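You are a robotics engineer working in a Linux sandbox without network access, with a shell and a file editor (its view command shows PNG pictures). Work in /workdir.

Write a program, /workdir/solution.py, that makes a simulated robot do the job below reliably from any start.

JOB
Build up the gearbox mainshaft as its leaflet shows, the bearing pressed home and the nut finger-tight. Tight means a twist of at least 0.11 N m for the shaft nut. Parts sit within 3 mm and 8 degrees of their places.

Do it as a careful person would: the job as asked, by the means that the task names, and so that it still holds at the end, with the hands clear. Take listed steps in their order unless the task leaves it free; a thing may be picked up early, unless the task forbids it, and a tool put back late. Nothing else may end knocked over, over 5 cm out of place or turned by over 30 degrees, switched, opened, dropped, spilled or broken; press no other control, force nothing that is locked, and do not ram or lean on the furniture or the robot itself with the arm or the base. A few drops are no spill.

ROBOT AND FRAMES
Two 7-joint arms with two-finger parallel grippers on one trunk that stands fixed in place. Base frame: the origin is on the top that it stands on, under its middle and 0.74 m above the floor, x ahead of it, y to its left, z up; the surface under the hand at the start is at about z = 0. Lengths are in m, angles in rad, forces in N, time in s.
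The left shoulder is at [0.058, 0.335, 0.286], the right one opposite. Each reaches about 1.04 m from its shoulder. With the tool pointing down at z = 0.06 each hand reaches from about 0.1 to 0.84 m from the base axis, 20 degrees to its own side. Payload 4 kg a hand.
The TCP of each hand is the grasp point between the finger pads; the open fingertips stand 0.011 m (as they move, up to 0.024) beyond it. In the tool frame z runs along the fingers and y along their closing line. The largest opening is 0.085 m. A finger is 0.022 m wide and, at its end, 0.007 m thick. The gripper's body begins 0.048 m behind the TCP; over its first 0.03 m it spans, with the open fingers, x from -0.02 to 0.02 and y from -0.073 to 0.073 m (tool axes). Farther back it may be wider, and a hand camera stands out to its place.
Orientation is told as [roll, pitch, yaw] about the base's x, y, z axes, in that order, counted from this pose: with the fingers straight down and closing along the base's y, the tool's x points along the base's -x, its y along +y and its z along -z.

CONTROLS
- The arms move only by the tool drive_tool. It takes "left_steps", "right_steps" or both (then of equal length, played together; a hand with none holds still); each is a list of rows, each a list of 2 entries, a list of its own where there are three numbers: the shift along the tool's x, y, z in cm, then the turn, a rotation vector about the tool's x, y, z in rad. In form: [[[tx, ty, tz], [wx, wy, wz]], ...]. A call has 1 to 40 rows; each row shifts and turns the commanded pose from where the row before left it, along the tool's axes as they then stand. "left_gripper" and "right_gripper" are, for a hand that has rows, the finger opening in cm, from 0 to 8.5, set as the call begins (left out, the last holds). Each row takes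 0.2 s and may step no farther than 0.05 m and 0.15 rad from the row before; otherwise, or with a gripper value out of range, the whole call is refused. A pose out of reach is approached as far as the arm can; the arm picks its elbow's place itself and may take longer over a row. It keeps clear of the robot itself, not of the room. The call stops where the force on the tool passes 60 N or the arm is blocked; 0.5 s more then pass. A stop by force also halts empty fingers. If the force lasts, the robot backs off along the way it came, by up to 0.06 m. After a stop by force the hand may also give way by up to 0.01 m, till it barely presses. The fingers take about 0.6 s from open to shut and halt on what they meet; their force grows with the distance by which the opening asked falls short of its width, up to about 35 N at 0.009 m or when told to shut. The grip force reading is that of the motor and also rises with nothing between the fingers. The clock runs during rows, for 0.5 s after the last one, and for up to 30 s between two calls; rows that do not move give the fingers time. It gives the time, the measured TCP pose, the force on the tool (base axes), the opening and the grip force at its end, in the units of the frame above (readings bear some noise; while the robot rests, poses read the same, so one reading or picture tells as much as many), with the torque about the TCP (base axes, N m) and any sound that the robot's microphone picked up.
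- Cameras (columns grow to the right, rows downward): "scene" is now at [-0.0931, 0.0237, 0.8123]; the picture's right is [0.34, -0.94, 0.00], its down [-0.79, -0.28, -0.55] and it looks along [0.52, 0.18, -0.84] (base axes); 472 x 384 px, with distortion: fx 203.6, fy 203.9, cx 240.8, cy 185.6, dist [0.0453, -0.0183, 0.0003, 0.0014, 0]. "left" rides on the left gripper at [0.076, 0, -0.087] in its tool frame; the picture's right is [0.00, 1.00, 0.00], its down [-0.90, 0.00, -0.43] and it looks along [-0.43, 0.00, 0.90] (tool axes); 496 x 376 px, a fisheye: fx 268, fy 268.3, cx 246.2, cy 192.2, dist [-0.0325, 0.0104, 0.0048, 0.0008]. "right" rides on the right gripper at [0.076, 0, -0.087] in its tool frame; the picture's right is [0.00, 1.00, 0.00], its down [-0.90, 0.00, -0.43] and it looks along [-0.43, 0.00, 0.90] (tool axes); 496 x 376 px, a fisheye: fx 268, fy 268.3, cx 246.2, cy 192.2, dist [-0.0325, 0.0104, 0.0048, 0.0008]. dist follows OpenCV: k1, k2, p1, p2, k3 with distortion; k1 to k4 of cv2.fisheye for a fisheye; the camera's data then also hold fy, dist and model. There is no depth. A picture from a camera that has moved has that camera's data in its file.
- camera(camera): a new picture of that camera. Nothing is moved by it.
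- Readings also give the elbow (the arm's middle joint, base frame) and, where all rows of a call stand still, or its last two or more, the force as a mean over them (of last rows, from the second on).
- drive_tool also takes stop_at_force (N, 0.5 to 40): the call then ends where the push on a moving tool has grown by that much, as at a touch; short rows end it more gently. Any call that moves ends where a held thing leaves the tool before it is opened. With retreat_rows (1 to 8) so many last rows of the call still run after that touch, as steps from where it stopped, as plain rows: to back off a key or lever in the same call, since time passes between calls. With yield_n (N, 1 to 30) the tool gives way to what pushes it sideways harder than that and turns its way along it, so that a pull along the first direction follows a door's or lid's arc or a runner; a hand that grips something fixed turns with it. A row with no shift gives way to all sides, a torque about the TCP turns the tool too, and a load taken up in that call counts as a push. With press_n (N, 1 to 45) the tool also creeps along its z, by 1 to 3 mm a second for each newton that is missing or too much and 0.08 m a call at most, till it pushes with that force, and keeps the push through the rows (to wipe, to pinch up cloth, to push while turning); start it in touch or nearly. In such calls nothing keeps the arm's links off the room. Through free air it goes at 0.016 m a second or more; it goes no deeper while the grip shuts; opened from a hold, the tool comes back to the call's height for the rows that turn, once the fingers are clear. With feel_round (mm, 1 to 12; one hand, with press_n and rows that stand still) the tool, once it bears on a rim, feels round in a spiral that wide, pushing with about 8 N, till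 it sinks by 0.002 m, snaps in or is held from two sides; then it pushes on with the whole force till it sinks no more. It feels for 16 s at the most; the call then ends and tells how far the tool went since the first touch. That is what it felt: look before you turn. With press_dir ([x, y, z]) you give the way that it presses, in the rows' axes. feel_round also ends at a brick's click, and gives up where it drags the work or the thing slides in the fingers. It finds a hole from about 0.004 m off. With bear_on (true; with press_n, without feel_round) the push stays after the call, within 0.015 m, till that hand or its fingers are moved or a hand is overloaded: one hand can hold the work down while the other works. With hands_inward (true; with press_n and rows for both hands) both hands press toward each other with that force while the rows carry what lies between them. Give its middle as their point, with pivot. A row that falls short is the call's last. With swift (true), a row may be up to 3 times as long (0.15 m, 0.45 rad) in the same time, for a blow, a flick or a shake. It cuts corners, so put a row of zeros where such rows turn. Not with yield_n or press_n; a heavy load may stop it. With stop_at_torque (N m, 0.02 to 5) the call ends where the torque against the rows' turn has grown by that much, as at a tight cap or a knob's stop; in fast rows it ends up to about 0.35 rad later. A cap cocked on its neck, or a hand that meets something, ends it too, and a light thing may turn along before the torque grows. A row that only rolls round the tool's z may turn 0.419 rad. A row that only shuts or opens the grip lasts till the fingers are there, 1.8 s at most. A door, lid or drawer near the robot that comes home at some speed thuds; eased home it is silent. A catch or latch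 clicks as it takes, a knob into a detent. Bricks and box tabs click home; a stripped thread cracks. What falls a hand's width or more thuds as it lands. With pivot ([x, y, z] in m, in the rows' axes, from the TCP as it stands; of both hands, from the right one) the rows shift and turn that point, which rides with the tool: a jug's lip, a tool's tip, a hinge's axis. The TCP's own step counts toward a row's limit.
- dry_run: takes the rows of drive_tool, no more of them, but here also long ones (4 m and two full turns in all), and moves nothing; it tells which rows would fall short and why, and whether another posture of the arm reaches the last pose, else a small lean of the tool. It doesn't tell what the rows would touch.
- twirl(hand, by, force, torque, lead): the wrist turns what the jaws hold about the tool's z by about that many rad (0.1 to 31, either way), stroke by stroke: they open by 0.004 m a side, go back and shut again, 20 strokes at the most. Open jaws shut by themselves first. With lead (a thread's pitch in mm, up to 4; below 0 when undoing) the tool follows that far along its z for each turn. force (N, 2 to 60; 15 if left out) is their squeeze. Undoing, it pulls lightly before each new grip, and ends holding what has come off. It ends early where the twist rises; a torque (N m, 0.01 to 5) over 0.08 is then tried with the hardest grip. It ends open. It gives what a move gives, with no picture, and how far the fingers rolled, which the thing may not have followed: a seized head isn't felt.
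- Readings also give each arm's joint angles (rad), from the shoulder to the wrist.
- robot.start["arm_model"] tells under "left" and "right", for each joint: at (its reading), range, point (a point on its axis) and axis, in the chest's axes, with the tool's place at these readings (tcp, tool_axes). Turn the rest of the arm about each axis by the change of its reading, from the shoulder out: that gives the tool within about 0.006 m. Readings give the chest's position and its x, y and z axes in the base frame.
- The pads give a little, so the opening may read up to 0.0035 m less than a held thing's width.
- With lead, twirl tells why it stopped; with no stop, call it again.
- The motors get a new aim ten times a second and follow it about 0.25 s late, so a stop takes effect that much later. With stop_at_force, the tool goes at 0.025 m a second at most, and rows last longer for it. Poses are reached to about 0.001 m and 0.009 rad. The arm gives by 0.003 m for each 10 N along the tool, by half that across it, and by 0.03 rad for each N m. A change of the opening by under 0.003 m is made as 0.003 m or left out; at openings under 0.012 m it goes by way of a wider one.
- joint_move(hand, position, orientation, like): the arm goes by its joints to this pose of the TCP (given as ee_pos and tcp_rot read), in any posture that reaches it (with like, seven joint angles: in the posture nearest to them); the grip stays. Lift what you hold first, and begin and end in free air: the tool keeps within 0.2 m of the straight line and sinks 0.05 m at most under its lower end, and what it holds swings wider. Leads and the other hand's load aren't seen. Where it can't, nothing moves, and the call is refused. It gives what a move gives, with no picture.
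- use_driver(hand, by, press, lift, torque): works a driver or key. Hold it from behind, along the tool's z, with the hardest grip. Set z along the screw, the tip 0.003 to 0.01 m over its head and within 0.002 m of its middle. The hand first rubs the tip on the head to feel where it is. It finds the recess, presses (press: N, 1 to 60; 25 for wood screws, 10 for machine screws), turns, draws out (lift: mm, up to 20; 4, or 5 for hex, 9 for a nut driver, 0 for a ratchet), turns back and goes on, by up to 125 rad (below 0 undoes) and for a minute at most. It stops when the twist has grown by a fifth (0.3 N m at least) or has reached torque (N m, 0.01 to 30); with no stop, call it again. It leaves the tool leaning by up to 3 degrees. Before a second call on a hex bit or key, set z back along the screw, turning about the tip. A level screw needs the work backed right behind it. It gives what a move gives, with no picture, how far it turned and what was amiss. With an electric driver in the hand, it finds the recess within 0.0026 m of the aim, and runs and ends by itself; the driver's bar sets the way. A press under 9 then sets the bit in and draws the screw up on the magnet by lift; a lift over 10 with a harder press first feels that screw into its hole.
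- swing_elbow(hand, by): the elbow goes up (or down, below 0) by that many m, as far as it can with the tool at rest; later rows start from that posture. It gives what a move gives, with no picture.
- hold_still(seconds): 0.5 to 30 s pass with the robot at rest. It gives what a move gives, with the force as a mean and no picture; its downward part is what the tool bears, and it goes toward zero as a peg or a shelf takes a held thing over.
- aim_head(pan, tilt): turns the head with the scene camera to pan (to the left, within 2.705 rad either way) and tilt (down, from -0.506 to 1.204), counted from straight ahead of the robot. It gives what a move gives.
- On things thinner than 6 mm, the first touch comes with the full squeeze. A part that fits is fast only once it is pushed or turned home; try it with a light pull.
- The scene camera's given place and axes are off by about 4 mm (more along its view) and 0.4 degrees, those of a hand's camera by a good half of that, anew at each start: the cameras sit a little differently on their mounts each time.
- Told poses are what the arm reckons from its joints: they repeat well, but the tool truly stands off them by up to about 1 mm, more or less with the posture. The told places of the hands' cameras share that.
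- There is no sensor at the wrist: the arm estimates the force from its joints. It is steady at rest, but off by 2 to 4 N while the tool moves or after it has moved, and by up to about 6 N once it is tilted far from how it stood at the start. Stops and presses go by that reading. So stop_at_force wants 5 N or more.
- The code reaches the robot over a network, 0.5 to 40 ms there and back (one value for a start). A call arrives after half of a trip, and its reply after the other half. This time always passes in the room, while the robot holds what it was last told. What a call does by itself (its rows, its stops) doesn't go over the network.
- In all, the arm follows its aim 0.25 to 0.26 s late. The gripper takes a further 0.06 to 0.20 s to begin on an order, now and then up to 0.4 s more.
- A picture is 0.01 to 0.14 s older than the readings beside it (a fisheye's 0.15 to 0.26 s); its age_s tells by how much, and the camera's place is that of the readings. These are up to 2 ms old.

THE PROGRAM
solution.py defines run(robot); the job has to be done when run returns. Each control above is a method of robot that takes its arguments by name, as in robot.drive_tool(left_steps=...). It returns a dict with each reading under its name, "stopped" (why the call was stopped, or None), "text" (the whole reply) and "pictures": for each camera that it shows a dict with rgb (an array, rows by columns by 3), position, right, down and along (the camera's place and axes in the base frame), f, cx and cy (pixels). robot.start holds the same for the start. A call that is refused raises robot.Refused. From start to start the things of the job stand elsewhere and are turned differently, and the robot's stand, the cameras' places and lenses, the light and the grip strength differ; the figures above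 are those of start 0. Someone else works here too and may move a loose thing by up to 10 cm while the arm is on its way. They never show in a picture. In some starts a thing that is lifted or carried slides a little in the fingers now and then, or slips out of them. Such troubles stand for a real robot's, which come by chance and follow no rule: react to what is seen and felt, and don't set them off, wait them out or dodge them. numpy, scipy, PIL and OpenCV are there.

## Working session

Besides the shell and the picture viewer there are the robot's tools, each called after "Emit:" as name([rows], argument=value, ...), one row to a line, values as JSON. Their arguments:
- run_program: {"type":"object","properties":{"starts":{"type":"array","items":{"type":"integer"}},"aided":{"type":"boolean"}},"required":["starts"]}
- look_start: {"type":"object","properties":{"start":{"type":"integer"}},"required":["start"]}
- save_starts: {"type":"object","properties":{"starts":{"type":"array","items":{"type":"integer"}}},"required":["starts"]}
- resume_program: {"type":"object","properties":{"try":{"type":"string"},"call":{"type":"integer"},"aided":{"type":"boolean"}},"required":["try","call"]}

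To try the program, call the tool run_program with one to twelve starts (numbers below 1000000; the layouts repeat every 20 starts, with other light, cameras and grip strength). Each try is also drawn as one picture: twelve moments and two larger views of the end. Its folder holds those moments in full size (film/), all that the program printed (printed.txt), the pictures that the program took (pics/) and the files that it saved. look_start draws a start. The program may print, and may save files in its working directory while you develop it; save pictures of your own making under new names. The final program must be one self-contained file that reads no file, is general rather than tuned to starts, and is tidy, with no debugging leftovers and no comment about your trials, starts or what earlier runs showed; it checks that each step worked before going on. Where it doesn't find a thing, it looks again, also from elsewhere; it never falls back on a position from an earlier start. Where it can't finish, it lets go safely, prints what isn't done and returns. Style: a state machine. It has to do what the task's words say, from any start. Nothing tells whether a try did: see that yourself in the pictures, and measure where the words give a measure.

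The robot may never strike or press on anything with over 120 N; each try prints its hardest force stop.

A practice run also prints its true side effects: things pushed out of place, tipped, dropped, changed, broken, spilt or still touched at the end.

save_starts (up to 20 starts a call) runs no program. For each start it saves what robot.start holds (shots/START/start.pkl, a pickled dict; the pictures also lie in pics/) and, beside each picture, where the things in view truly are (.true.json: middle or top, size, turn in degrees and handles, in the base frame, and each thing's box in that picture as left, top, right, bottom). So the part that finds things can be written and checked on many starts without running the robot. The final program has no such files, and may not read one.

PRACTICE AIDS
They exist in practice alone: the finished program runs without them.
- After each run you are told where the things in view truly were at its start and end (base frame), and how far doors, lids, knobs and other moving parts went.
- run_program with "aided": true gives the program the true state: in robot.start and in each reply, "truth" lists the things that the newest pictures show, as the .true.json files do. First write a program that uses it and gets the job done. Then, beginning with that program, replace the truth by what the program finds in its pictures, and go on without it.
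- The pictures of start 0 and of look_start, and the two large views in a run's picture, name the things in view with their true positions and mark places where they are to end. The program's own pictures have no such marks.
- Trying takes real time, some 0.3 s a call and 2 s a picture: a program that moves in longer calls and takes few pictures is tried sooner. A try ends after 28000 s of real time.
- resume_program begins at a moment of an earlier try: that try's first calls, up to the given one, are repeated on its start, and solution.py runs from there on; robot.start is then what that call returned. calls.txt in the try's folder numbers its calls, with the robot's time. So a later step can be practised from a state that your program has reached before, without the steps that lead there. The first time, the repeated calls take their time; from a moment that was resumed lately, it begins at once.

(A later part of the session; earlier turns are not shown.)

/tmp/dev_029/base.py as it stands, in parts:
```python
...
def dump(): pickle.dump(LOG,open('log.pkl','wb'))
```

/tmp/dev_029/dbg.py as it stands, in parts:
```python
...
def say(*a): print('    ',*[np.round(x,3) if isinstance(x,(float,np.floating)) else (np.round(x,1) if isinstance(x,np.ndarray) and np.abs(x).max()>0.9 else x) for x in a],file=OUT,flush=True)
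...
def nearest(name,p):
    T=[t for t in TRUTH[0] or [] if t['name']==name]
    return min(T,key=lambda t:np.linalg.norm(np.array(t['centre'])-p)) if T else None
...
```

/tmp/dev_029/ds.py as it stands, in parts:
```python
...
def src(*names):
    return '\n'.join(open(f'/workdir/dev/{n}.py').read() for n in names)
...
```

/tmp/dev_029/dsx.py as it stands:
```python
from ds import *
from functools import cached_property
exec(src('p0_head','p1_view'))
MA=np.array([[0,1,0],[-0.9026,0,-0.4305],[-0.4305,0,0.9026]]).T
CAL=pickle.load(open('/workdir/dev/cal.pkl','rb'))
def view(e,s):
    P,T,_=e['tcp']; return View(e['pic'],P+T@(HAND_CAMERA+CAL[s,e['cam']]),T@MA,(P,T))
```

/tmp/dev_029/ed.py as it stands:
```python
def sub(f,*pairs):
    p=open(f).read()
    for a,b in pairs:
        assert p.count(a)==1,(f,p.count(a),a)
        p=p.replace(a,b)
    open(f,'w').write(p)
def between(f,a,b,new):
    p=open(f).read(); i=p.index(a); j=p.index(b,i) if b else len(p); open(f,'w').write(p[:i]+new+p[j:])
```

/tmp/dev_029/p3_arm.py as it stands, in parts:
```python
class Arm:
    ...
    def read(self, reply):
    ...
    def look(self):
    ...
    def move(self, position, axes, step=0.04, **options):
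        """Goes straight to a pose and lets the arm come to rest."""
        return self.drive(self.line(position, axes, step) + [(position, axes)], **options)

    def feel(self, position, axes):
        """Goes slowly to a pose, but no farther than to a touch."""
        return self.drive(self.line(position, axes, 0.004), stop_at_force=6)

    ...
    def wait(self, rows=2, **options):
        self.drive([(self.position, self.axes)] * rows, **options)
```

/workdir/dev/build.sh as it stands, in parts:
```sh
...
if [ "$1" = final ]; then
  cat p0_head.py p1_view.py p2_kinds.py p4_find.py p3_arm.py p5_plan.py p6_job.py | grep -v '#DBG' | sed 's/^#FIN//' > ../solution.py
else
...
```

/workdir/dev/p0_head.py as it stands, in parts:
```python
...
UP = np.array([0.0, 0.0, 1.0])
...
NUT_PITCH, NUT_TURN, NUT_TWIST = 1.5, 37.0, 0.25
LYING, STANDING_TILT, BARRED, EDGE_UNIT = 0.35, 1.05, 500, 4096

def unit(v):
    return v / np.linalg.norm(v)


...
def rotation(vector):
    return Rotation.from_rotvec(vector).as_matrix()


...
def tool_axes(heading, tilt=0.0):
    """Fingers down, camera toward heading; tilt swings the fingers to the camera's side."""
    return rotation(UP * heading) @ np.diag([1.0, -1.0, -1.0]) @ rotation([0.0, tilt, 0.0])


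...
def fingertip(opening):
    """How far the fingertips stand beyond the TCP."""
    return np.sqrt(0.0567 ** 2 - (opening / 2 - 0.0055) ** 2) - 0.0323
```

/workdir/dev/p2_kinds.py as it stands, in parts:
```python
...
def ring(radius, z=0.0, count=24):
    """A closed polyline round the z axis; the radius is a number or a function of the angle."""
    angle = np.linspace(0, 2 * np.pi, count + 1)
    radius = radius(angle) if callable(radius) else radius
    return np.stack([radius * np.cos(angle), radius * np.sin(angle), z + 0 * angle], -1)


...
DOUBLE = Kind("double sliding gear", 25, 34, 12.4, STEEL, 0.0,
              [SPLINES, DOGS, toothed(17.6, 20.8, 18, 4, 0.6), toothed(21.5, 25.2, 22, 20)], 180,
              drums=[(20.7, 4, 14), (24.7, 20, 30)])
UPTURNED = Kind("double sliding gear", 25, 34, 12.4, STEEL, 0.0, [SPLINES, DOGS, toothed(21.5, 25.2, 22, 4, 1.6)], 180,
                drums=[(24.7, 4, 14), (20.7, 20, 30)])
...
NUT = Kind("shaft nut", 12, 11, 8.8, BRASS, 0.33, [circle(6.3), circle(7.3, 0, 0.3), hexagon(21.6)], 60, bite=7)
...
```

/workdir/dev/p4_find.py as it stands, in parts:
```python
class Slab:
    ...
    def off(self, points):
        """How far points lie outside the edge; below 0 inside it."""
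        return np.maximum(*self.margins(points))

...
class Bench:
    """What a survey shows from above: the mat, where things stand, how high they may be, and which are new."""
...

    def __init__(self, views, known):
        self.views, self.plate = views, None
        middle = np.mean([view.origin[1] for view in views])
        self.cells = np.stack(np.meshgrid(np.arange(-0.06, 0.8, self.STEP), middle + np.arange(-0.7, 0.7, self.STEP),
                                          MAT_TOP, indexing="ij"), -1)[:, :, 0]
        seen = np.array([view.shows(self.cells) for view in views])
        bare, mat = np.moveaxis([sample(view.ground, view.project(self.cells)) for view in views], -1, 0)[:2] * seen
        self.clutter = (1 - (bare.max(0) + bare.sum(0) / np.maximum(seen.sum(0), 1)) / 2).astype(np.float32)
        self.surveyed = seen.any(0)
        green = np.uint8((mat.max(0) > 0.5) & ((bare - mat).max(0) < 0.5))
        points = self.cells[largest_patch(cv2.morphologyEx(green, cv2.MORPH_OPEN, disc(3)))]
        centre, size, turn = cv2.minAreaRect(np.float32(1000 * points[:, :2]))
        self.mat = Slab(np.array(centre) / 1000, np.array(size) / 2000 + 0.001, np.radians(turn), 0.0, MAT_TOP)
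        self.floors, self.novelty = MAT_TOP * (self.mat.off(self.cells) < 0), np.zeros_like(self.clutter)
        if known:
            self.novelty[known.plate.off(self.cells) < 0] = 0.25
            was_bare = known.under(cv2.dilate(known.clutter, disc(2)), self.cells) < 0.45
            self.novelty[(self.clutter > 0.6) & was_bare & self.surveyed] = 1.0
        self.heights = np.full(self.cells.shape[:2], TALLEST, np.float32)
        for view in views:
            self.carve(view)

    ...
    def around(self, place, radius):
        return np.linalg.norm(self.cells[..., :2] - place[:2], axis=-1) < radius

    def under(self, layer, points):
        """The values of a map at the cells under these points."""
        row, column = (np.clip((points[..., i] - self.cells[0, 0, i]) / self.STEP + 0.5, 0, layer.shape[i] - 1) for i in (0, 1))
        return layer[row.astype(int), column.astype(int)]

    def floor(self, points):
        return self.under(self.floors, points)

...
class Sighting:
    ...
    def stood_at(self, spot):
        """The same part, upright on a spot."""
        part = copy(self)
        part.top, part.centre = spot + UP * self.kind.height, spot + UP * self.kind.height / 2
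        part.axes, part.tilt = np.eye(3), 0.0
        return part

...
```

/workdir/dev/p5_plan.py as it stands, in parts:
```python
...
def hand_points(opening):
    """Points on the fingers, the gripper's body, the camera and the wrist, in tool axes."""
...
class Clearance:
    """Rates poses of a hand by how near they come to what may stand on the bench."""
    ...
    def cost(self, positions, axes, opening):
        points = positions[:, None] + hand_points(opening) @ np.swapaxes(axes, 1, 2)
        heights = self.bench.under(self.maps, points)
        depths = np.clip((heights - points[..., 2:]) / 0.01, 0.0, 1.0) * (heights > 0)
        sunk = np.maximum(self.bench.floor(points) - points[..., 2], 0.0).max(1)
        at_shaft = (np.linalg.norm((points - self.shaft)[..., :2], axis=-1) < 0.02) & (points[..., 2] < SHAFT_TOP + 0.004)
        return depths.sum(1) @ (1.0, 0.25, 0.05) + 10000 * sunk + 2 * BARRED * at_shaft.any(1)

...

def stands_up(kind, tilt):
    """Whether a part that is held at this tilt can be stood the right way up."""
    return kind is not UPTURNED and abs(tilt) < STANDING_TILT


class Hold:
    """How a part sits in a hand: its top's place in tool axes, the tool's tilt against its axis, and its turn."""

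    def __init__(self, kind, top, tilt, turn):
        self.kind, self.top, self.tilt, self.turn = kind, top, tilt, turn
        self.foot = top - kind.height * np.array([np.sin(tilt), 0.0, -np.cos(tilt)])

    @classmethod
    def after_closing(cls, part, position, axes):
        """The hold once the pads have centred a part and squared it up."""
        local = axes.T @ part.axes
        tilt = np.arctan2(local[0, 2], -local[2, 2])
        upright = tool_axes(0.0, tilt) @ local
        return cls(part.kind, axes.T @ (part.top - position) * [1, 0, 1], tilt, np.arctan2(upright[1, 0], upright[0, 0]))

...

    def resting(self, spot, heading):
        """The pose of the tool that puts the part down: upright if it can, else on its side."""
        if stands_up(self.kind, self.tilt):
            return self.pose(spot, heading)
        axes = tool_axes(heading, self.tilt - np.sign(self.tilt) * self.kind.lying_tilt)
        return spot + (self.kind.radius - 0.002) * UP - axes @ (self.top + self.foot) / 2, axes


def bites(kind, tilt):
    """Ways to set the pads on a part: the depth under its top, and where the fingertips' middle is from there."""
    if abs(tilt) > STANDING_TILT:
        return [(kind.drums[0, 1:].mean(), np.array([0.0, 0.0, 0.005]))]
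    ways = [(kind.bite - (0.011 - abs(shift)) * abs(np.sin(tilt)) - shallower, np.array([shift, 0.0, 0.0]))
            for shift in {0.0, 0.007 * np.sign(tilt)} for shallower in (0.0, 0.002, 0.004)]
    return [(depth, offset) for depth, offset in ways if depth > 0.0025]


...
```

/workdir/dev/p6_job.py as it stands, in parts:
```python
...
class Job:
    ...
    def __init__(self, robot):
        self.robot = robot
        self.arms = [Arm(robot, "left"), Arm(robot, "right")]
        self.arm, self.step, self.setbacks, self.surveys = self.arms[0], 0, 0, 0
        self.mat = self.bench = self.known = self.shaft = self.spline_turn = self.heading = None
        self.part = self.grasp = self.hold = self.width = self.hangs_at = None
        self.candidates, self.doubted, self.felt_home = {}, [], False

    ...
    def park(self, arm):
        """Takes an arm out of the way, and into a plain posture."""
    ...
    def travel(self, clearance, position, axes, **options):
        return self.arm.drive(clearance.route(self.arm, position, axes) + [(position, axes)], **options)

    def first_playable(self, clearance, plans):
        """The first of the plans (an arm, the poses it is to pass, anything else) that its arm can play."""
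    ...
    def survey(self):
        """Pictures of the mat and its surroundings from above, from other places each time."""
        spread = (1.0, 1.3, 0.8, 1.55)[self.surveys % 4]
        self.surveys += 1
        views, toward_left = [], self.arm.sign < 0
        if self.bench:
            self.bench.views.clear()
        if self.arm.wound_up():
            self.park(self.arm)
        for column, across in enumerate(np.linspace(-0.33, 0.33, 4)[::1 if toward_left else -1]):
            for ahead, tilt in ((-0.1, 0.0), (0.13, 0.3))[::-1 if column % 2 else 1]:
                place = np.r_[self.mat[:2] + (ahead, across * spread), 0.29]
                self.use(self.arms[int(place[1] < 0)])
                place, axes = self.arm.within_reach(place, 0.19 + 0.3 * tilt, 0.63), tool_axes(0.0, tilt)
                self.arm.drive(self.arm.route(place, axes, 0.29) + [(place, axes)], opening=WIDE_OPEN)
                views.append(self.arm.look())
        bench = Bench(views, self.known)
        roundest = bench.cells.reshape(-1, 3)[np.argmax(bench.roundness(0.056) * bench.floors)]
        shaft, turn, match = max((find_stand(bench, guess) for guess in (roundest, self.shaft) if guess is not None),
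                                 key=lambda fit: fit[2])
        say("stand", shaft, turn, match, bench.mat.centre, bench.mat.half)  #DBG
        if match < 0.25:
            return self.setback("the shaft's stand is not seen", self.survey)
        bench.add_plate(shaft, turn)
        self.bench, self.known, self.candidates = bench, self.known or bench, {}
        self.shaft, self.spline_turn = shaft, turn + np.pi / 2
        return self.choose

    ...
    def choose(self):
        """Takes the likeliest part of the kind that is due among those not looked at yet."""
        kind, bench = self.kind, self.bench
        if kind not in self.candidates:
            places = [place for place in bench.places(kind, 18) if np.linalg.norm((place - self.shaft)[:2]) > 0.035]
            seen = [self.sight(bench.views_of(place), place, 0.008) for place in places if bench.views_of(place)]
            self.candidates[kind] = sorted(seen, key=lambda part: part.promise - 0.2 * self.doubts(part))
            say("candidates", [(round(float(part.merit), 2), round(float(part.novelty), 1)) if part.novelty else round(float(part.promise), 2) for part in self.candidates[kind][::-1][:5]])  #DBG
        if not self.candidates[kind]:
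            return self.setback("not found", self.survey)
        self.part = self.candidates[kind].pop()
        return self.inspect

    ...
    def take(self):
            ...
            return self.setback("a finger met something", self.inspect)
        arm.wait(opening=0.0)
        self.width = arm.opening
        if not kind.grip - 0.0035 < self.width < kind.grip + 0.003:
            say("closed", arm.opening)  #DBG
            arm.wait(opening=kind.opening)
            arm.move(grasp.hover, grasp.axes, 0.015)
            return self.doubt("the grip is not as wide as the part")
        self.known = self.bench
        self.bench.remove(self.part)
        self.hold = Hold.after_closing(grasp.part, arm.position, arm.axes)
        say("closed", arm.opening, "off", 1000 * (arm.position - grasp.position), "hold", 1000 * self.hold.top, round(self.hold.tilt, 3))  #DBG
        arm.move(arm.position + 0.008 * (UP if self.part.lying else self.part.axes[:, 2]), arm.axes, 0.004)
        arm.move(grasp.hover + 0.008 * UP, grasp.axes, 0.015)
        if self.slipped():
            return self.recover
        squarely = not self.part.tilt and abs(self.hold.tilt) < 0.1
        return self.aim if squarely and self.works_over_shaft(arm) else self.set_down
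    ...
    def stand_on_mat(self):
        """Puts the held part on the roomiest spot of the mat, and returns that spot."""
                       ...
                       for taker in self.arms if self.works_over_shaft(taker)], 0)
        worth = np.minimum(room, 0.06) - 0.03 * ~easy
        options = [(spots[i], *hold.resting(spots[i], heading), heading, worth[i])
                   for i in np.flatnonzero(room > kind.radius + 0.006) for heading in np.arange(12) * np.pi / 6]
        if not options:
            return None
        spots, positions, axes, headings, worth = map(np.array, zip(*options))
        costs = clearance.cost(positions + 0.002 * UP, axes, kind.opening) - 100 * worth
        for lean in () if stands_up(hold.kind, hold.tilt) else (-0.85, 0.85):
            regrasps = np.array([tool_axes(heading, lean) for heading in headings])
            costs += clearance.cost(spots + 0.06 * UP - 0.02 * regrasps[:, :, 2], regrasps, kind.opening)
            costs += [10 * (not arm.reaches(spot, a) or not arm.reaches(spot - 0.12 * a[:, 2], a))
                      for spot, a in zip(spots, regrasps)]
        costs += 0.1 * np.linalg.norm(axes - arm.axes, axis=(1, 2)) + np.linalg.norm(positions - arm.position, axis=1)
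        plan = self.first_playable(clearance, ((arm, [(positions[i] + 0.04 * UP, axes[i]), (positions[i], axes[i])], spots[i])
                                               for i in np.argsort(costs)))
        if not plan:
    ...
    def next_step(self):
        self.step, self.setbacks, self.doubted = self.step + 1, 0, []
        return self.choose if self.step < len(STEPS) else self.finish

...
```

```bash
cd /workdir/dev; f(){ grep -v SLID ../runs/$1/debug.txt | grep -v '^     !\|unw\|stand\|^\[.*\(choose\|approach\|inspect\)\|from \[' | cut -c1-150; }; f 030_start180 | grep -A70 'THROWN.* 90)'; echo; f 030_start194 | grep -A60 'THROWN.* 90)'
```

```text
     THROWN ([0.274, 0.414, 0.023], 90)
[12 shaft nut] survey t=541 real=650 pic=60 mem=407
     candidates [(0.28, 1.0), (0.08, 0.5), 0.23, 0.23, 0.19]
     grasp left [0.27  0.435 0.039] heading 1.81 tilt 1.0  lean 0.57 cost 8.7
     look merit 0.38 [0.273 0.415 0.023] tilt 92 err [-1.3  0.9 -0.4] true tilt 90
     grasp left [0.267 0.434 0.04 ] heading 1.86 tilt 1.0  lean 0.54 cost 8.5
     hover merit 0.38 [0.273 0.415 0.023] tilt 92 err [-1.3  0.9 -0.4] true tilt 90
     grasp left [0.267 0.434 0.04 ] heading 1.86 tilt 1.0  lean 0.54 cost 8.5
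[12 shaft nut] take t=600 real=696 pic=70 mem=426
     closed 0.0
     SETBACK the grip is not as wide as the part
     grasp left [0.267 0.434 0.04 ] heading 1.86 tilt 1.0  lean 0.54 cost 8.5
     look merit -0.38 [0.281 0.408 0.024] tilt 92 err [-8.1  7.3  0.7] true tilt 90
     SETBACK has been moved
[12 shaft nut] survey t=612 real=704 pic=71 mem=426
     candidates [(0.17, 1.0), 0.32, (0.04, 0.5), 0.24, 0.22]
     grasp left [0.31  0.394 0.039] heading -0.33 tilt 1.0  lean 0.62 cost 10.6
     look merit 0.49 [0.29  0.401 0.022] tilt 92 err [ 1.2 -0.2 -0.7] true tilt 90
     grasp left [0.309 0.394 0.039] heading -0.34 tilt 1.0  lean 0.54 cost 8.9
     hover merit 0.49 [0.29  0.401 0.022] tilt 92 err [ 1.2 -0.2 -0.7] true tilt 90
     grasp left [0.309 0.394 0.039] heading -0.34 tilt 1.0  lean 0.54 cost 8.9
[12 shaft nut] take t=666 real=760 pic=81 mem=426
     closed 0.0
     SETBACK the grip is not as wide as the part
     grasp left [0.309 0.394 0.039] heading -0.34 tilt 1.0  lean 0.54 cost 8.9
     look merit -0.47 [0.298 0.41  0.024] tilt 87 err [45.1  3.6  1.2] true tilt 90
     SETBACK has been moved
[12 shaft nut] survey t=680 real=770 pic=82 mem=426
     candidates [(0.15, 1.0), (0.26, 1.0), 0.24, 0.22, 0.21]
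     grasp left [0.27  0.394 0.04 ] heading -0.66 tilt 1.0  lean 0.57 cost 13.0
     look merit 0.46 [0.254 0.406 0.023] tilt 87 err [ 0.8 -0.3 -0.1] true tilt 90
     grasp left [0.27  0.395 0.04 ] heading -0.6 tilt 1.0  lean 0.52 cost 10.9
     hover merit 0.46 [0.254 0.406 0.023] tilt 87 err [ 0.8 -0.3 -0.1] true tilt 90
     grasp left [0.27  0.395 0.04 ] heading -0.6 tilt 1.0  lean 0.52 cost 10.9
[12 shaft nut] take t=746 real=824 pic=92 mem=426
     closed 0.0
     SETBACK the grip is not as wide as the part
     grasp left [0.27  0.395 0.04 ] heading -0.6 tilt 1.0  lean 0.52 cost 10.9
     look merit 0.41 [0.245 0.414 0.024] tilt 93 err [ 0.7 -0.4  0.7] true tilt 90
     grasp left [0.264 0.403 0.039] heading -0.49 tilt 1.0  lean 0.62 cost 13.2
     hover merit 0.41 [0.245 0.414 0.024] tilt 93 err [ 0.7 -0.4  0.7] true tilt 90
     grasp left [0.264 0.403 0.039] heading -0.49 tilt 1.0  lean 0.62 cost 13.2
[12 shaft nut] take t=765 real=835 pic=94 mem=426
     closed 0.0
     SETBACK the grip is not as wide as the part
     grasp left [0.264 0.403 0.039] heading -0.49 tilt 1.0  lean 0.62 cost 13.2
     look merit 0.42 [0.232 0.419 0.024] tilt 92 err [ 0.5 -0.1  0.8] true tilt 90
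     grasp left [0.23  0.439 0.041] heading 1.69 tilt 1.0  lean 0.53 cost 8.5
     hover merit 0.42 [0.232 0.419 0.024] tilt 92 err [ 0.5 -0.1  0.8] true tilt 90
     grasp left [0.23  0.439 0.041] heading 1.69 tilt 1.0  lean 0.53 cost 8.5
[12 shaft nut] take t=787 real=848 pic=96 mem=426
     closed 0.0
     SETBACK the grip is not as wide as the part
     grasp left [0.23  0.439 0.041] heading 1.69 tilt 1.0  lean 0.53 cost 8.5
     look merit -0.25 [0.224 0.417 0.025] tilt 63 err [-9.1 25.1  2.4] true tilt 90
     SETBACK has been moved
[12 shaft nut] survey t=801 real=856 pic=97 mem=426
     candidates [(0.1, 1.0), (0.03, 0.5), 0.23, 0.23, 0.21]
     grasp left [0.233 0.415 0.039] heading 1.54 tilt 1.0  lean 0.57 cost 8.7
     look merit 0.44 [0.232 0.391 0.023] tilt 90 err [-0.7 -0.9 -0. ] true tilt 90
     grasp left [0.236 0.394 0.041] heading 2.35 tilt 1.6  lean 0.26 cost 15.8
     hover merit 0.44 [0.232 0.391 0.023] tilt 90 err [-0.7 -0.9 -0. ] true tilt 90
     grasp left [0.236 0.394 0.041] heading 2.35 tilt 1.6  lean 0.26 cost 15.8
[12 shaft nut] take t=850 real=890 pic=107 mem=430
     closed 0.022 off [-0.182 -0.659 -0.549] hold [ 5.9  0.  18.5] 1.596
[12 shaft nut] set_down t=859 real=894 pic=107 mem=430
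     set down [0.292 0.459 0.012]
     grasp left [0.292 0.459 0.04 ] heading 2.09 tilt 0.0  lean 0.0 cost 2.3
     look merit 0.37 [0.286 0.458 0.023] tilt 91 err [-0.2 -0.8  0.3] true tilt 90
     grasp left [0.286 0.479 0.039] heading 1.58 tilt 1.0  lean 0.59 cost 8.8
     hover merit 0.37 [0.286 0.458 0.023] tilt 91 err [-0.2 -0.8  0.3] true tilt 90

     THROWN ([0.231, 0.334, 0.023], 90)
[12 shaft nut] survey t=458 real=576 pic=48 mem=381
     candidates [(0.09, 1.0), (0.0, 1.0), 0.35, 0.19, 0.19]
     grasp left [0.252 0.335 0.04 ] heading -0.09 tilt 1.0  lean 0.58 cost 25.0
     look merit 0.35 [0.231 0.334 0.023] tilt 88 err [ 0.2 -0.4  0.5] true tilt 90
     grasp left [0.253 0.334 0.039] heading 0.0 tilt 1.0  lean 0.61 cost 19.2
     hover merit 0.35 [0.231 0.334 0.023] tilt 88 err [ 0.2 -0.4  0.5] true tilt 90
     grasp left [0.253 0.334 0.039] heading 0.0 tilt 1.0  lean 0.61 cost 19.2
[12 shaft nut] take t=520 real=620 pic=58 mem=401
     closed 0.0
     SETBACK the grip is not as wide as the part
     grasp left [0.253 0.334 0.039] heading 0.0 tilt 1.0  lean 0.61 cost 19.2
     look merit 0.01 [0.219 0.334 0.024] tilt 90 err [ 5.4 -3.1  1.4] true tilt 90
     SETBACK has been moved
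[12 shaft nut] survey t=534 real=627 pic=59 mem=401
     candidates [(0.14, 1.0), 0.37, (-0.04, 1.0), 0.21, 0.2]
     grasp left [0.192 0.353 0.042] heading 0.05 tilt -0.6  lean 0.6 cost 20.3
     look merit 0.1 [0.186 0.349 0.018] tilt 0 err [-28.4  11.7  -5.1] true tilt 90
     SETBACK something else lies there
     grasp left [0.424 0.312 0.031] heading -2.65 tilt -0.2  lean 0.2 cost 5.0
     look merit 0.37 [0.42  0.308 0.012] tilt 36 err [206.2 -28.5 -11.4] true tilt 90
     grasp left [0.419 0.321 0.034] heading 0.32 tilt 0.63  lean 0.54 cost 10.7
     hover merit 0.26 [0.42  0.31  0.008] tilt 20 err [206.  -27.2 -14.7] true tilt 90
     grasp left [0.418 0.316 0.032] heading 0.87 tilt 0.4  lean 0.28 cost 5.7
     hover merit 0.28 [0.421 0.309 0.01 ] tilt 33 err [206.5 -28.4 -12.5] true tilt 90
     grasp left [0.418 0.322 0.034] heading 0.74 tilt 0.4  lean 0.46 cost 7.9
     hover merit 0.28 [0.419 0.311 0.006] tilt 0 err [205.4 -26.3 -16.8] true tilt 90
     grasp left [0.415 0.31  0.03 ] heading 0.04 tilt 0.2  lean 0.2 cost 26.8
     hover merit 0.26 [0.421 0.308 0.01 ] tilt 24 err [206.6 -28.8 -13.2] true tilt 90
     SETBACK its pose stays unsure
     tried 1
     grasp left [0.415 0.304 0.035] heading 0.87 tilt 1.0  lean 0.58 cost 8.8
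     look merit 0.28 [0.421 0.311 0.006] tilt 0 err [206.5 -25.9 -16.9] true tilt 90
     SETBACK something else lies there
[12 shaft nut] survey t=622 real=702 pic=74 mem=418
     candidates [(0.21, 1.0), (-0.13, 1.0), 0.25, 0.23, 0.16]
     tried 2
     grasp left [0.191 0.354 0.041] heading 0.3 tilt -0.6  lean 0.6 cost 23.0
     look merit 0.15 [0.183 0.349 0.019] tilt 0 err [-31.4  12.1  -4.4] true tilt 90
     SETBACK something else lies there
     tried 22
     grasp left [0.005 0.389 0.022] heading 3.11 tilt 1.3  lean 1.07 cost 260.7
     look merit -0.06 [0.021 0.373 0.012] tilt 51 err [-192.7   36.4  -11.1] true tilt 90
     SETBACK has been moved
[12 shaft nut] survey t=694 real=785 pic=84 mem=418
     candidates [0.27, (0.03, 0.5), 0.21, 0.21, 0.2]
     grasp left [0.314 0.649 0.033] heading 0.53 tilt 0.4  lean 0.33 cost 7.9
     look merit 0.23 [0.314 0.639 0.009] tilt 22 err [100.2 301.6 -13.9] true tilt 90
     SETBACK something else lies there
[12 shaft nut] survey t=744 real=836 pic=93 mem=447
     candidates [(-0.09, 1.0), 0.18, 0.17, (0.17, 1.0), 0.15]
     tried 2
     grasp left [-0.015  0.375  0.02 ] heading -0.41 tilt -1.6  lean 1.05 cost 227.6
     look merit -0.31 [-0.019  0.369  0.013] tilt 90 err [-233.1   32.   -10.4] true tilt 90
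     SETBACK has been moved
[12 shaft nut] survey t=798 real=878 pic=102 mem=447
     candidates [0.2, 0.2, 0.19, (-0.01, 0.5), 0.15]
     grasp left [0.354 0.148 0.038] heading 1.7 tilt 0.0  lean 0.0 cost 3.1
     look merit 0.08 [0.353 0.143 0.017] tilt 0 err [ 139.1 -194.2   -6. ] true tilt 90
     SETBACK something else lies there
     grasp left [0.193 0.641 0.03 ] heading 2.55 tilt 0.0  lean 0.0 cost 4.3
```

```bash
cd /workdir/dev; f(){ grep -v SLID ../runs/$1/debug.txt | grep -v '^     !\|unw\|stand\|^\[.*\(choose\|approach\|inspect\)\|from \[\|grasp\|tried' | cut -c1-130; }; f 030_start180 | awk '/^\[4 /{n++} /^\[12/{m=1} m&&/^\[4 /{p=1} p' | head -60; echo; f 030_start180 | grep -A45 '^\[11' | head -50;  echo; f 030_start187 | grep -A24 '^\[12' | head -30
```

```text
[4 double sliding gear] survey t=1203 real=1171 pic=155 mem=449
     candidates [(-0.06, 0.5), (-0.07, 1.0), 0.12, (-0.08, 0.5), 0.1]
     look merit -0.05 [0.339 0.239 0.052] tilt 105 err [ 61.7 180.3  23.1] true tilt 0
     SETBACK something else lies there
     look merit -0.45 [0.016 0.295 0.023] tilt 104 err [-261.   236.4   -6.4] true tilt 0
     SETBACK has been moved
[4 double sliding gear] survey t=1279 real=1245 pic=165 mem=460
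     candidates [(-0.01, 0.5), 0.14, (-0.07, 0.5), 0.11, (-0.11, 0.5)]
     look merit -0.07 [0.345 0.274 0.053] tilt 104 err [ 68.  215.3  24.3] true tilt 0
     SETBACK something else lies there
     look merit 0.19 [0.382 0.068 0.028] tilt 0 err [105.2   9.2  -0.6] true tilt 0
     SETBACK something else lies there
     look merit -0.09 [0.347 0.225 0.052] tilt 104 err [ 69.6 165.9  23.4] true tilt 0
     SETBACK something else lies there
[4 double sliding gear] survey t=1362 real=1329 pic=176 mem=460
     candidates [(-0.08, 0.5), (-0.29, 1.0), 0.09, (-0.14, 0.5), (-0.2, 0.5)]
     look merit -0.08 [0.376 0.277 0.052] tilt 104 err [ 99.1 217.8  23.4] true tilt 0
     SETBACK something else lies there
     look merit -0.38 [0.303 0.451 0.036] tilt 102 err [ 26.  392.3   6.7] true tilt 0
     SETBACK has been moved
[4 double sliding gear] survey t=1424 real=1404 pic=186 mem=460
     candidates [(-0.02, 0.4), 0.12, (-0.3, 1.0), (-0.16, 0.5), (-0.04, 0.5)]
     look merit -0.07 [0.338 0.259 0.054] tilt 104 err [ 60.9 199.9  24.9] true tilt 0
     SETBACK something else lies there
[4 double sliding gear] survey t=1495 real=1473 pic=195 mem=460
     candidates [(-0.01, 0.5), 0.09, (-0.13, 0.4), (-0.16, 0.4), -0.07]
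     look merit -0.06 [0.392 0.234 0.054] tilt 104 err [115.4 174.6  24.6] true tilt 0
     SETBACK something else lies there
     look merit 0.45 [0.276 0.06  0.03 ] tilt 0 err [-1.   0.8  0.6] true tilt 0
     hover merit 0.26 [0.276 0.059 0.028] tilt 0 err [-0.8  0.5 -0.7] true tilt 0
[4 double sliding gear] take t=1574 real=1540 pic=206 mem=474
     closed 0.042 off [-0.269  0.026  0.236] hold [0.2 0.  9.6] 0.002
[4 double sliding gear] recover t=1584 real=1544 pic=206 mem=474
     SETBACK slipped out of the fingers
[4 double sliding gear] survey t=1585 real=1544 pic=206 mem=474
     candidates [(0.12, 1.0), (-0.13, 0.5), (-0.01, 0.5), -0.01, -0.02]
     look merit 0.44 [0.276 0.062 0.029] tilt 0 err [ 0.5 -0.1  0.4] true tilt 0
     hover merit 0.31 [0.276 0.062 0.03 ] tilt 0 err [ 0.4 -0.2  0.6] true tilt 0
[4 double sliding gear] take t=1652 real=1604 pic=216 mem=474
     closed 0.04 off [ 0.373 -0.042  0.244] hold [-0.2 -0.   9.6] 0.005
[4 double sliding gear] aim t=1662 real=1608 pic=216 mem=474
     THROWN ([0.396, 0.15, 0.036], 105)
[4 double sliding gear] survey t=1670 real=1613 pic=217 mem=474
     candidates [(0.14, 1.0), (-0.15, 0.5), 0.01, -0.06, -0.06]
     look merit 0.38 [0.394 0.15  0.037] tilt 104 err [-1.8 -0.2  1.3] true tilt 105
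     hover merit 0.38 [0.394 0.15  0.037] tilt 104 err [-1.8 -0.2  1.3] true tilt 105
[4 double sliding gear] take t=1738 real=1659 pic=227 mem=475
     closed 0.04 off [ 0.34  -0.5   -0.366] hold [ 0.7  0.  16.8] 0.998
[4 double sliding gear] set_down t=1748 real=1663 pic=227 mem=475
     set down [0.292 0.043 0.012]
     look merit 0.38 [0.29  0.041 0.03 ] tilt 0 err [ 0.2 -0.7  0.6] true tilt 0
     hover merit 0.3 [0.29  0.041 0.028] tilt 0 err [ 0.  -0.7 -0.6] true tilt 0
[4 double sliding gear] take t=1767 real=1678 pic=229 mem=475
     closed 0.04 off [-0.043 -0.018 -0.143] hold [-0.   0.   9.2] 0.0
[4 double sliding gear] aim t=1778 real=1682 pic=229 mem=475
     set down [0.292 0.043 0.012]
[12 shaft nut] survey t=1787 real=1688 pic=229 mem=475
     candidates [0.64, (0.06, 1.0), (0.03, 1.0), (-0.01, 1.0), (0.07, 0.5)]
     look merit 0.59 [0.292 0.46  0.017] tilt 0 err [-0.4 -0.5 -1.1] true tilt 0
     hover merit 0.68 [0.292 0.459 0.017] tilt 0 err [-0.5 -0.6 -0.8] true tilt 0

[11 seal sleeve] survey t=2005 real=1829 pic=260 mem=476
     candidates [(0.26, 1.0), (-0.04, 1.0), 0.28, 0.23, 0.23]
     look merit 0.26 [0.294 0.46  0.021] tilt 28 err [ 77.4 235.5   4.2] true tilt 0
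     SETBACK something else lies there
     look merit -0.52 [ 0.427 -0.031  0.011] tilt 92 err [ 209.7 -255.    -5.7] true tilt 0
     SETBACK has been moved
[11 seal sleeve] survey t=2062 real=1871 pic=270 mem=479
     candidates [(0.26, 1.0), (0.0, 1.0), 0.27, 0.19, 0.17]
     look merit 0.17 [0.291 0.458 0.017] tilt 0 err [ 74.4 234.4  -0.5] true tilt 0
     SETBACK something else lies there
     look merit 0.09 [ 0.37  -0.132  0.012] tilt 91 err [ 153.4 -356.3   -5.2] true tilt 0
     SETBACK something else lies there
     look merit -0.04 [0.446 0.164 0.02 ] tilt 17 err [229.1 -59.5   3.4] true tilt 0
     SETBACK something else lies there
[11 seal sleeve] survey t=2127 real=1917 pic=281 mem=491
     candidates [(0.09, 1.0), (0.28, 1.0), 0.25, 0.22, (-0.0, 0.5)]
     look merit 0.04 [ 0.369 -0.131  0.011] tilt 90 err [ 151.9 -354.7   -5.8] true tilt 0
     SETBACK something else lies there
     look merit 0.14 [0.292 0.458 0.016] tilt 0 err [ 75.1 234.1  -0.5] true tilt 0
     SETBACK something else lies there
     look merit 0.14 [0.377 0.474 0.02 ] tilt 12 err [159.5 250.4   2.7] true tilt 0
     SETBACK something else lies there
[11 seal sleeve] survey t=2201 real=1965 pic=292 mem=496
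     candidates [0.2, 0.14, (-0.07, 0.5), (-0.09, 0.5), (0.29, 1.0)]
     look merit 0.41 [0.216 0.223 0.017] tilt 0 err [-0.8 -0.7  0.4] true tilt 0
     hover merit 0.21 [0.216 0.223 0.018] tilt 0 err [-0.6 -0.5  0.7] true tilt 0
[11 seal sleeve] take t=2256 real=2006 pic=302 mem=496
     closed 0.022 off [0.119 0.143 0.544] hold [-6.1 -0.  20.5] 0.197
[11 seal sleeve] set_down t=2265 real=2009 pic=302 mem=496
     set down [0.34  0.139 0.012]
     look merit 0.62 [0.34  0.139 0.018] tilt 0 err [-0.   0.1  0.6] true tilt 0
     hover merit 0.56 [0.34  0.139 0.016] tilt 0 err [ 0.1  0.1 -0.6] true tilt 0
[11 seal sleeve] take t=2292 real=2024 pic=304 mem=497
     closed 0.022 off [-0.287  0.131  0.049] hold [ 0.1  0.  15.1] 0.003
[11 seal sleeve] aim t=2302 real=2028 pic=304 mem=497
     THROWN ([0.468, 0.289, 0.017], 180)
[11 seal sleeve] survey t=2312 real=2034 pic=305 mem=497
     candidates [(0.33, 1.0), (-0.05, 1.0), 0.29, (-0.11, 0.5), 0.07]
     look merit 0.5 [0.469 0.289 0.018] tilt 0 err [1.4 0.1 1. ] true tilt 180
     hover merit 0.45 [0.468 0.289 0.018] tilt 0 err [0.2 0.2 0.9] true tilt 180
[11 seal sleeve] take t=2367 real=2072 pic=315 mem=509
     closed 0.023 off [ 0.808  0.273 -0.261] hold [-0.8 -0.  16.8] 0.003
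[11 seal sleeve] aim t=2377 real=2076 pic=315 mem=509
     set down [0.34  0.139 0.012]
[11 seal sleeve] finish t=2388 real=2081 pic=315 mem=509

[12 shaft nut] survey t=256 real=393 pic=24 mem=363
     candidates [(0.0, 1.0), (-0.01, 1.0), 0.38, 0.37, (0.04, 1.0)]
     look merit -0.03 [ 0.314 -0.084  0.024] tilt 88 err [-13.9 196.5  18.3] true tilt 0
     SETBACK something else lies there
     look merit -0.07 [ 0.322 -0.069  0.017] tilt 0 err [ -5.8 212.1  11.4] true tilt 0
     SETBACK something else lies there
[12 shaft nut] survey t=308 real=460 pic=34 mem=376
     candidates [0.49, (0.2, 0.5), (-0.01, 1.0), 0.3, (0.05, 1.0)]
     look merit 0.43 [ 0.329 -0.281  0.006] tilt 0 err [ 1.3  0.3 -0.4] true tilt 0
     hover merit 0.56 [ 0.328 -0.28   0.005] tilt 0 err [ 0.1  0.5 -1.1] true tilt 0
[12 shaft nut] take t=364 real=504 pic=44 mem=385
     closed 0.022 off [ 0.054 -0.431 -0.297] hold [-4.5  0.  19.6] 0.601
[12 shaft nut] set_down t=374 real=508 pic=44 mem=385
     set down [0.228 0.198 0.012]
     look merit 0.32 [0.227 0.198 0.017] tilt 0 err [ 0.2 -1.2 -1.1] true tilt 0
     SETBACK something else lies there
     look merit 0.04 [0.354 0.013 0.042] tilt 89 err [ 126.8 -185.7   23.5] true tilt 0
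     SETBACK something else lies there
     look merit -0.05 [ 0.327 -0.076  0.018] tilt 0 err [ 100.5 -275.2   -0.3] true tilt 0
     SETBACK something else lies there
[12 shaft nut] survey t=414 real=534 pic=47 mem=385
     candidates [(0.57, 1.0), 0.35, (-0.05, 1.0), (-0.09, 1.0), 0.22]
     look merit 0.44 [0.227 0.199 0.017] tilt 0 err [ 0.3 -0.2 -1.1] true tilt 0
     hover merit 0.62 [0.228 0.199 0.017] tilt 0 err [ 0.5  0.1 -0.9] true tilt 0
[12 shaft nut] take t=468 real=592 pic=57 mem=402
     closed 0.022 off [-0.1  0.9  0.7] hold [ 0.8  0.  17.7] 0.003
[12 shaft nut] aim t=477 real=597 pic=57 mem=402
     THROWN ([0.242, 0.194, 0.018], 0)
[12 shaft nut] survey t=488 real=606 pic=58 mem=402
     candidates [(0.55, 1.0), (0.05, 1.0), (-0.06, 1.0), (0.13, 0.5), (-0.08, 1.0)]
```

```bash
cd /workdir/dev; cat > e3.py <<'EOF'
from ed import *
sub('p0_head.py',("LYING, STANDING_TILT, BARRED, EDGE_UNIT = 0.35, 1.05, 500, 4096","LYING, STEEPEST_LEANS = 0.35, (-0.85, 1.0)\nBARRED, EDGE_UNIT = 500, 4096"))
between('p5_plan.py','def stands_up(','class Hold:','')
between('p5_plan.py','    def resting(','def bites(','''    def resting(self, spot, heading):
        """The pose of the tool that puts the part down: so that it comes to stand, or on its side if it is upside down."""
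        kind, lean = self.kind, np.clip(self.tilt, *STEEPEST_LEANS)
        if kind is UPTURNED:
            lean = self.tilt - np.sign(self.tilt) * kind.lying_tilt
        axes = tool_axes(heading, lean)
        depth = -((kind.hull + kind.height / 2 * UP) @ rotation([0.0, self.tilt - lean, 0.0])[2]).min()
        return spot + depth * UP - axes @ (self.top + self.foot) / 2, axes


''')
s=open('p5_plan.py').read(); s=s[:s.index('def bites')]+'''def bites(part, tilt):
    """Ways to set the pads on a part: the depth under its top, and where the fingertips' middle is from there."""
    kind = part.kind
    if part.lying:
        return [(min(kind.height / 2, 0.007), np.array([0.0, 0.0, 0.0045]))]
    ways = [(kind.bite - (0.011 - abs(shift)) * abs(np.sin(tilt)) - shallower, np.array([shift, 0.0, 0.0]))
            for shift in {0.0, 0.007 * np.sign(tilt)} for shallower in (0.0, 0.002, 0.004)]
    return [(depth, offset) for depth, offset in ways if depth > 0.0025]


def grasp_options(part):
    """Poses from which the pads close across a part's diameter, each with how awkward it is."""
    kind, options, by_flats = part.kind, [], part.kind is NUT and not part.lying
    tilts = {*np.arange(-4, 6) / 5, *np.clip([-part.tilt, part.tilt], *STEEPEST_LEANS)}
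    if part.lying or kind is UPTURNED:
        tilts = {sign * tilt for sign in (-1, 1) for tilt in ((0.8, 1.0, 1.2, 1.4, 1.6) if part.lying else (0.6, 0.8))}
    downhill = np.arctan2(-part.axes[2, 1], -part.axes[2, 0]) if part.tilt and not by_flats else 0.0
    for heading, tilt in product(downhill + np.arange(0, 2 * np.pi - 0.01, np.pi / (3 if by_flats else 12)), tilts):
        axes, tipping = part.axes @ tool_axes(heading, tilt), abs(tilt - np.clip(tilt, *STEEPEST_LEANS))
        awkward = 2 * (tilt != 0) + abs(tilt) + 8 * (1 + axes[2, 2]) + (12 if kind is UPTURNED else 8 * tipping ** 2)
        for depth, offset in bites(part, tilt) if axes[2, 2] < -0.4 else ():
            position = part.top - depth * part.axes[:, 2] + axes @ (offset - UP * fingertip(kind.grip))
            options.append((position, axes, awkward + 0.016 / depth, part))
    return options


'''
open('p5_plan.py','w').write(s)
sub('p4_find.py',
 ("def __init__(self, views, known):","def __init__(self, views, known, lost=False):"),
 ("self.novelty[known.plate.off(self.cells) < 0] = 0.25","self.novelty[known.plate.off(self.cells) < 0] = 0.25 * lost"))
sub('p6_job.py',
 ("for lean in () if stands_up(hold.kind, hold.tilt) else (-0.85, 0.85):","for lean in (-0.6, 0.6) if hold.kind is UPTURNED else ():"),
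 ("self.candidates, self.doubted, self.felt_home = {}, [], False","self.candidates, self.doubted, self.felt_home, self.lost = {}, [], False, False"),
 ("Bench(views, self.known)","Bench(views, self.known, self.lost)"),
 ('''            places = [place for place in bench.places(kind, 18) if np.linalg.norm((place - self.shaft)[:2]) > 0.035]
''','''            taken = [(self.shaft, 0.035)] + [(arm.shoulder, 0.085) for arm in self.arms]
            places = [place for place in bench.places(kind, 18)
                      if all(np.linalg.norm((place - middle)[:2]) > radius for middle, radius in taken)]
'''),
 ("        self.known = self.bench\n        self.bench.remove","        self.known, self.lost = self.bench, True\n        self.bench.remove"),
 ("self.step, self.setbacks, self.doubted = self.step + 1, 0, []","self.step, self.setbacks, self.doubted, self.lost = self.step + 1, 0, [], False"))
s=open('p6_job.py').read().replace('self.lost','self.handled').replace("(arm.shoulder, 0.085)","(arm.shoulder, 0.075)"); open('p6_job.py','w').write(s)
sub('p4_find.py',("known, lost=False","known, handled=False"),("0.25 * lost","0.25 * handled"))
EOF
python e3.py; cat > t_throw.py <<'EOF'

_options = grasp_options
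MODE = {'lay': True}
def grasp_options(part):
    o = _options(part)
    if MODE['lay'] and not part.lying and part.kind is not UPTURNED:
        return [x for x in o if abs(Hold.after_closing(part, x[0], x[1]).tilt - 1.0) < 0.05] or o
    return o


class Odd(Job):
    """Lays parts on their sides, then sees whether they are recovered."""
    def __init__(self, robot):
        super().__init__(robot)
        self.rnd = np.random.default_rng(int(abs(robot.start['pictures']['scene']['f'] * 1e4)) % 100000)
        self.todo = [12, 4, 4, int(self.rnd.choice([11, 8, 1]))]; self.step = 12

    def aim(self):
        print('RECOVERED', self.kind.name, self.setbacks); spot = self.stand_on_mat(); MODE['lay'] = True
        if not self.todo: return self.finish
        same = self.todo[0] == self.step
        self.step, self.setbacks, self.doubted, self.handled = self.todo.pop(0), 0, [], False
        if spot is not None:
            near = self.bench.around(spot, self.part.kind.radius); self.bench.clutter[near] = 1; self.bench.heights[near] = 0.05
        if same and spot is not None:
            self.part = self.part.stood_at(spot); return self.inspect
        return self.choose

    def set_down(self):
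        arm, hold = self.arm, self.hold
        if not MODE['lay'] or abs(hold.tilt - 1.0) > 0.1 or hold.kind is UPTURNED or self.part.lying: return super().set_down()
        cl = Clearance(self.bench, self.shaft); plans = []
        for _ in range(600):
            spot = self.mat + np.r_[self.rnd.uniform(-0.16, 0.16), self.rnd.uniform(-0.3, 0.3), 0]; spot[2] = self.bench.floor(spot + ring(0.03)).max()
            if self.bench.under(cl.maps[..., 0], spot + np.vstack([ring(0.01), ring(hold.kind.radius + 0.004)])).max() > 0 or np.linalg.norm((spot - arm.shoulder)[:2]) < 0.15: continue
            ax = tool_axes(self.rnd.uniform(0, 6.28), hold.tilt - hold.kind.lying_tilt)
            p = spot + (hold.kind.radius + 0.001) * UP - ax @ (hold.top + hold.foot) / 2
            if cl.cost(p[None], ax[None], hold.kind.opening)[0] < 4: plans.append((arm, [(p + 0.04 * UP, ax), (p, ax)]))
        plan = self.first_playable(cl, plans)
        if not plan: return super().set_down()
        self.travel(cl, *plan[1][0]); arm.feel(*plan[1][1])
        arm.wait(4, opening=hold.kind.opening); self.hold = None; MODE['lay'] = False; self.setbacks = 0; self.doubted = []
        arm.move(arm.position - 0.07 * arm.axes[:, 2], arm.axes, 0.015)
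        arm.look(); t = nearest(self.kind.name, arm.position)
        print('THROWN', self.kind.name, t and (t['centre'], t['tilt'])); say('THROWN', t and (t['centre'], t['tilt']))
        return self.survey

    def finish(self):
        self.park(self.arm); print('test over')


def run(robot):
    try:
        Odd(robot).run()
    finally:
        dump()
EOF
./build.sh t_throw.py; cat > q5.py <<'EOF'
from dsx import *
exec(src('p2_kinds','p4_find','p3_arm','p5_plan'))
for k,tilt,top in ((NUT,0,[0,0,.017]),(NUT,1.4,[-0.005,0,.018]),(DOUBLE,1.2,[0,0,.01]),(DOUBLE,-1.2,[0,0,.01]),(UPTURNED,0.6,[0,0,.012]),(UPTURNED,-0.8,[0,0,.012])):
    h=Hold(k,np.array(top),tilt,0); p,a=h.resting(np.zeros(3),0.3)
    T=p+a@h.top; F=p+a@h.foot; z=unit(T-F); x=unit(np.cross(z,[0.3,1,0])); R=np.array([x,np.cross(z,x),z]).T
    print(k.name,tilt,'axis tilt',round(np.degrees(np.arccos(min(1,z[2])))),'lowest',round((T+k.hull@R.T)[:,2].min(),4),'hand',round((p+hand_points(k.grip)@a.T)[:,2].min(),4))
EOF
python q5.py
```

```text
1500 ../solution.py
shaft nut 0 axis tilt 0 lowest 0.0 hand 0.004
shaft nut 1.4 axis tilt 23 lowest 0.0 hand 0.0057
double sliding gear 1.2 axis tilt 11 lowest 0.0 hand 0.0195
double sliding gear -1.2 axis tilt 20 lowest 0.0 hand 0.0169
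double sliding gear 0.6 axis tilt 76 lowest 0.0002 hand 0.0113
double sliding gear -0.8 axis tilt 76 lowest 0.0002 hand 0.0121
```

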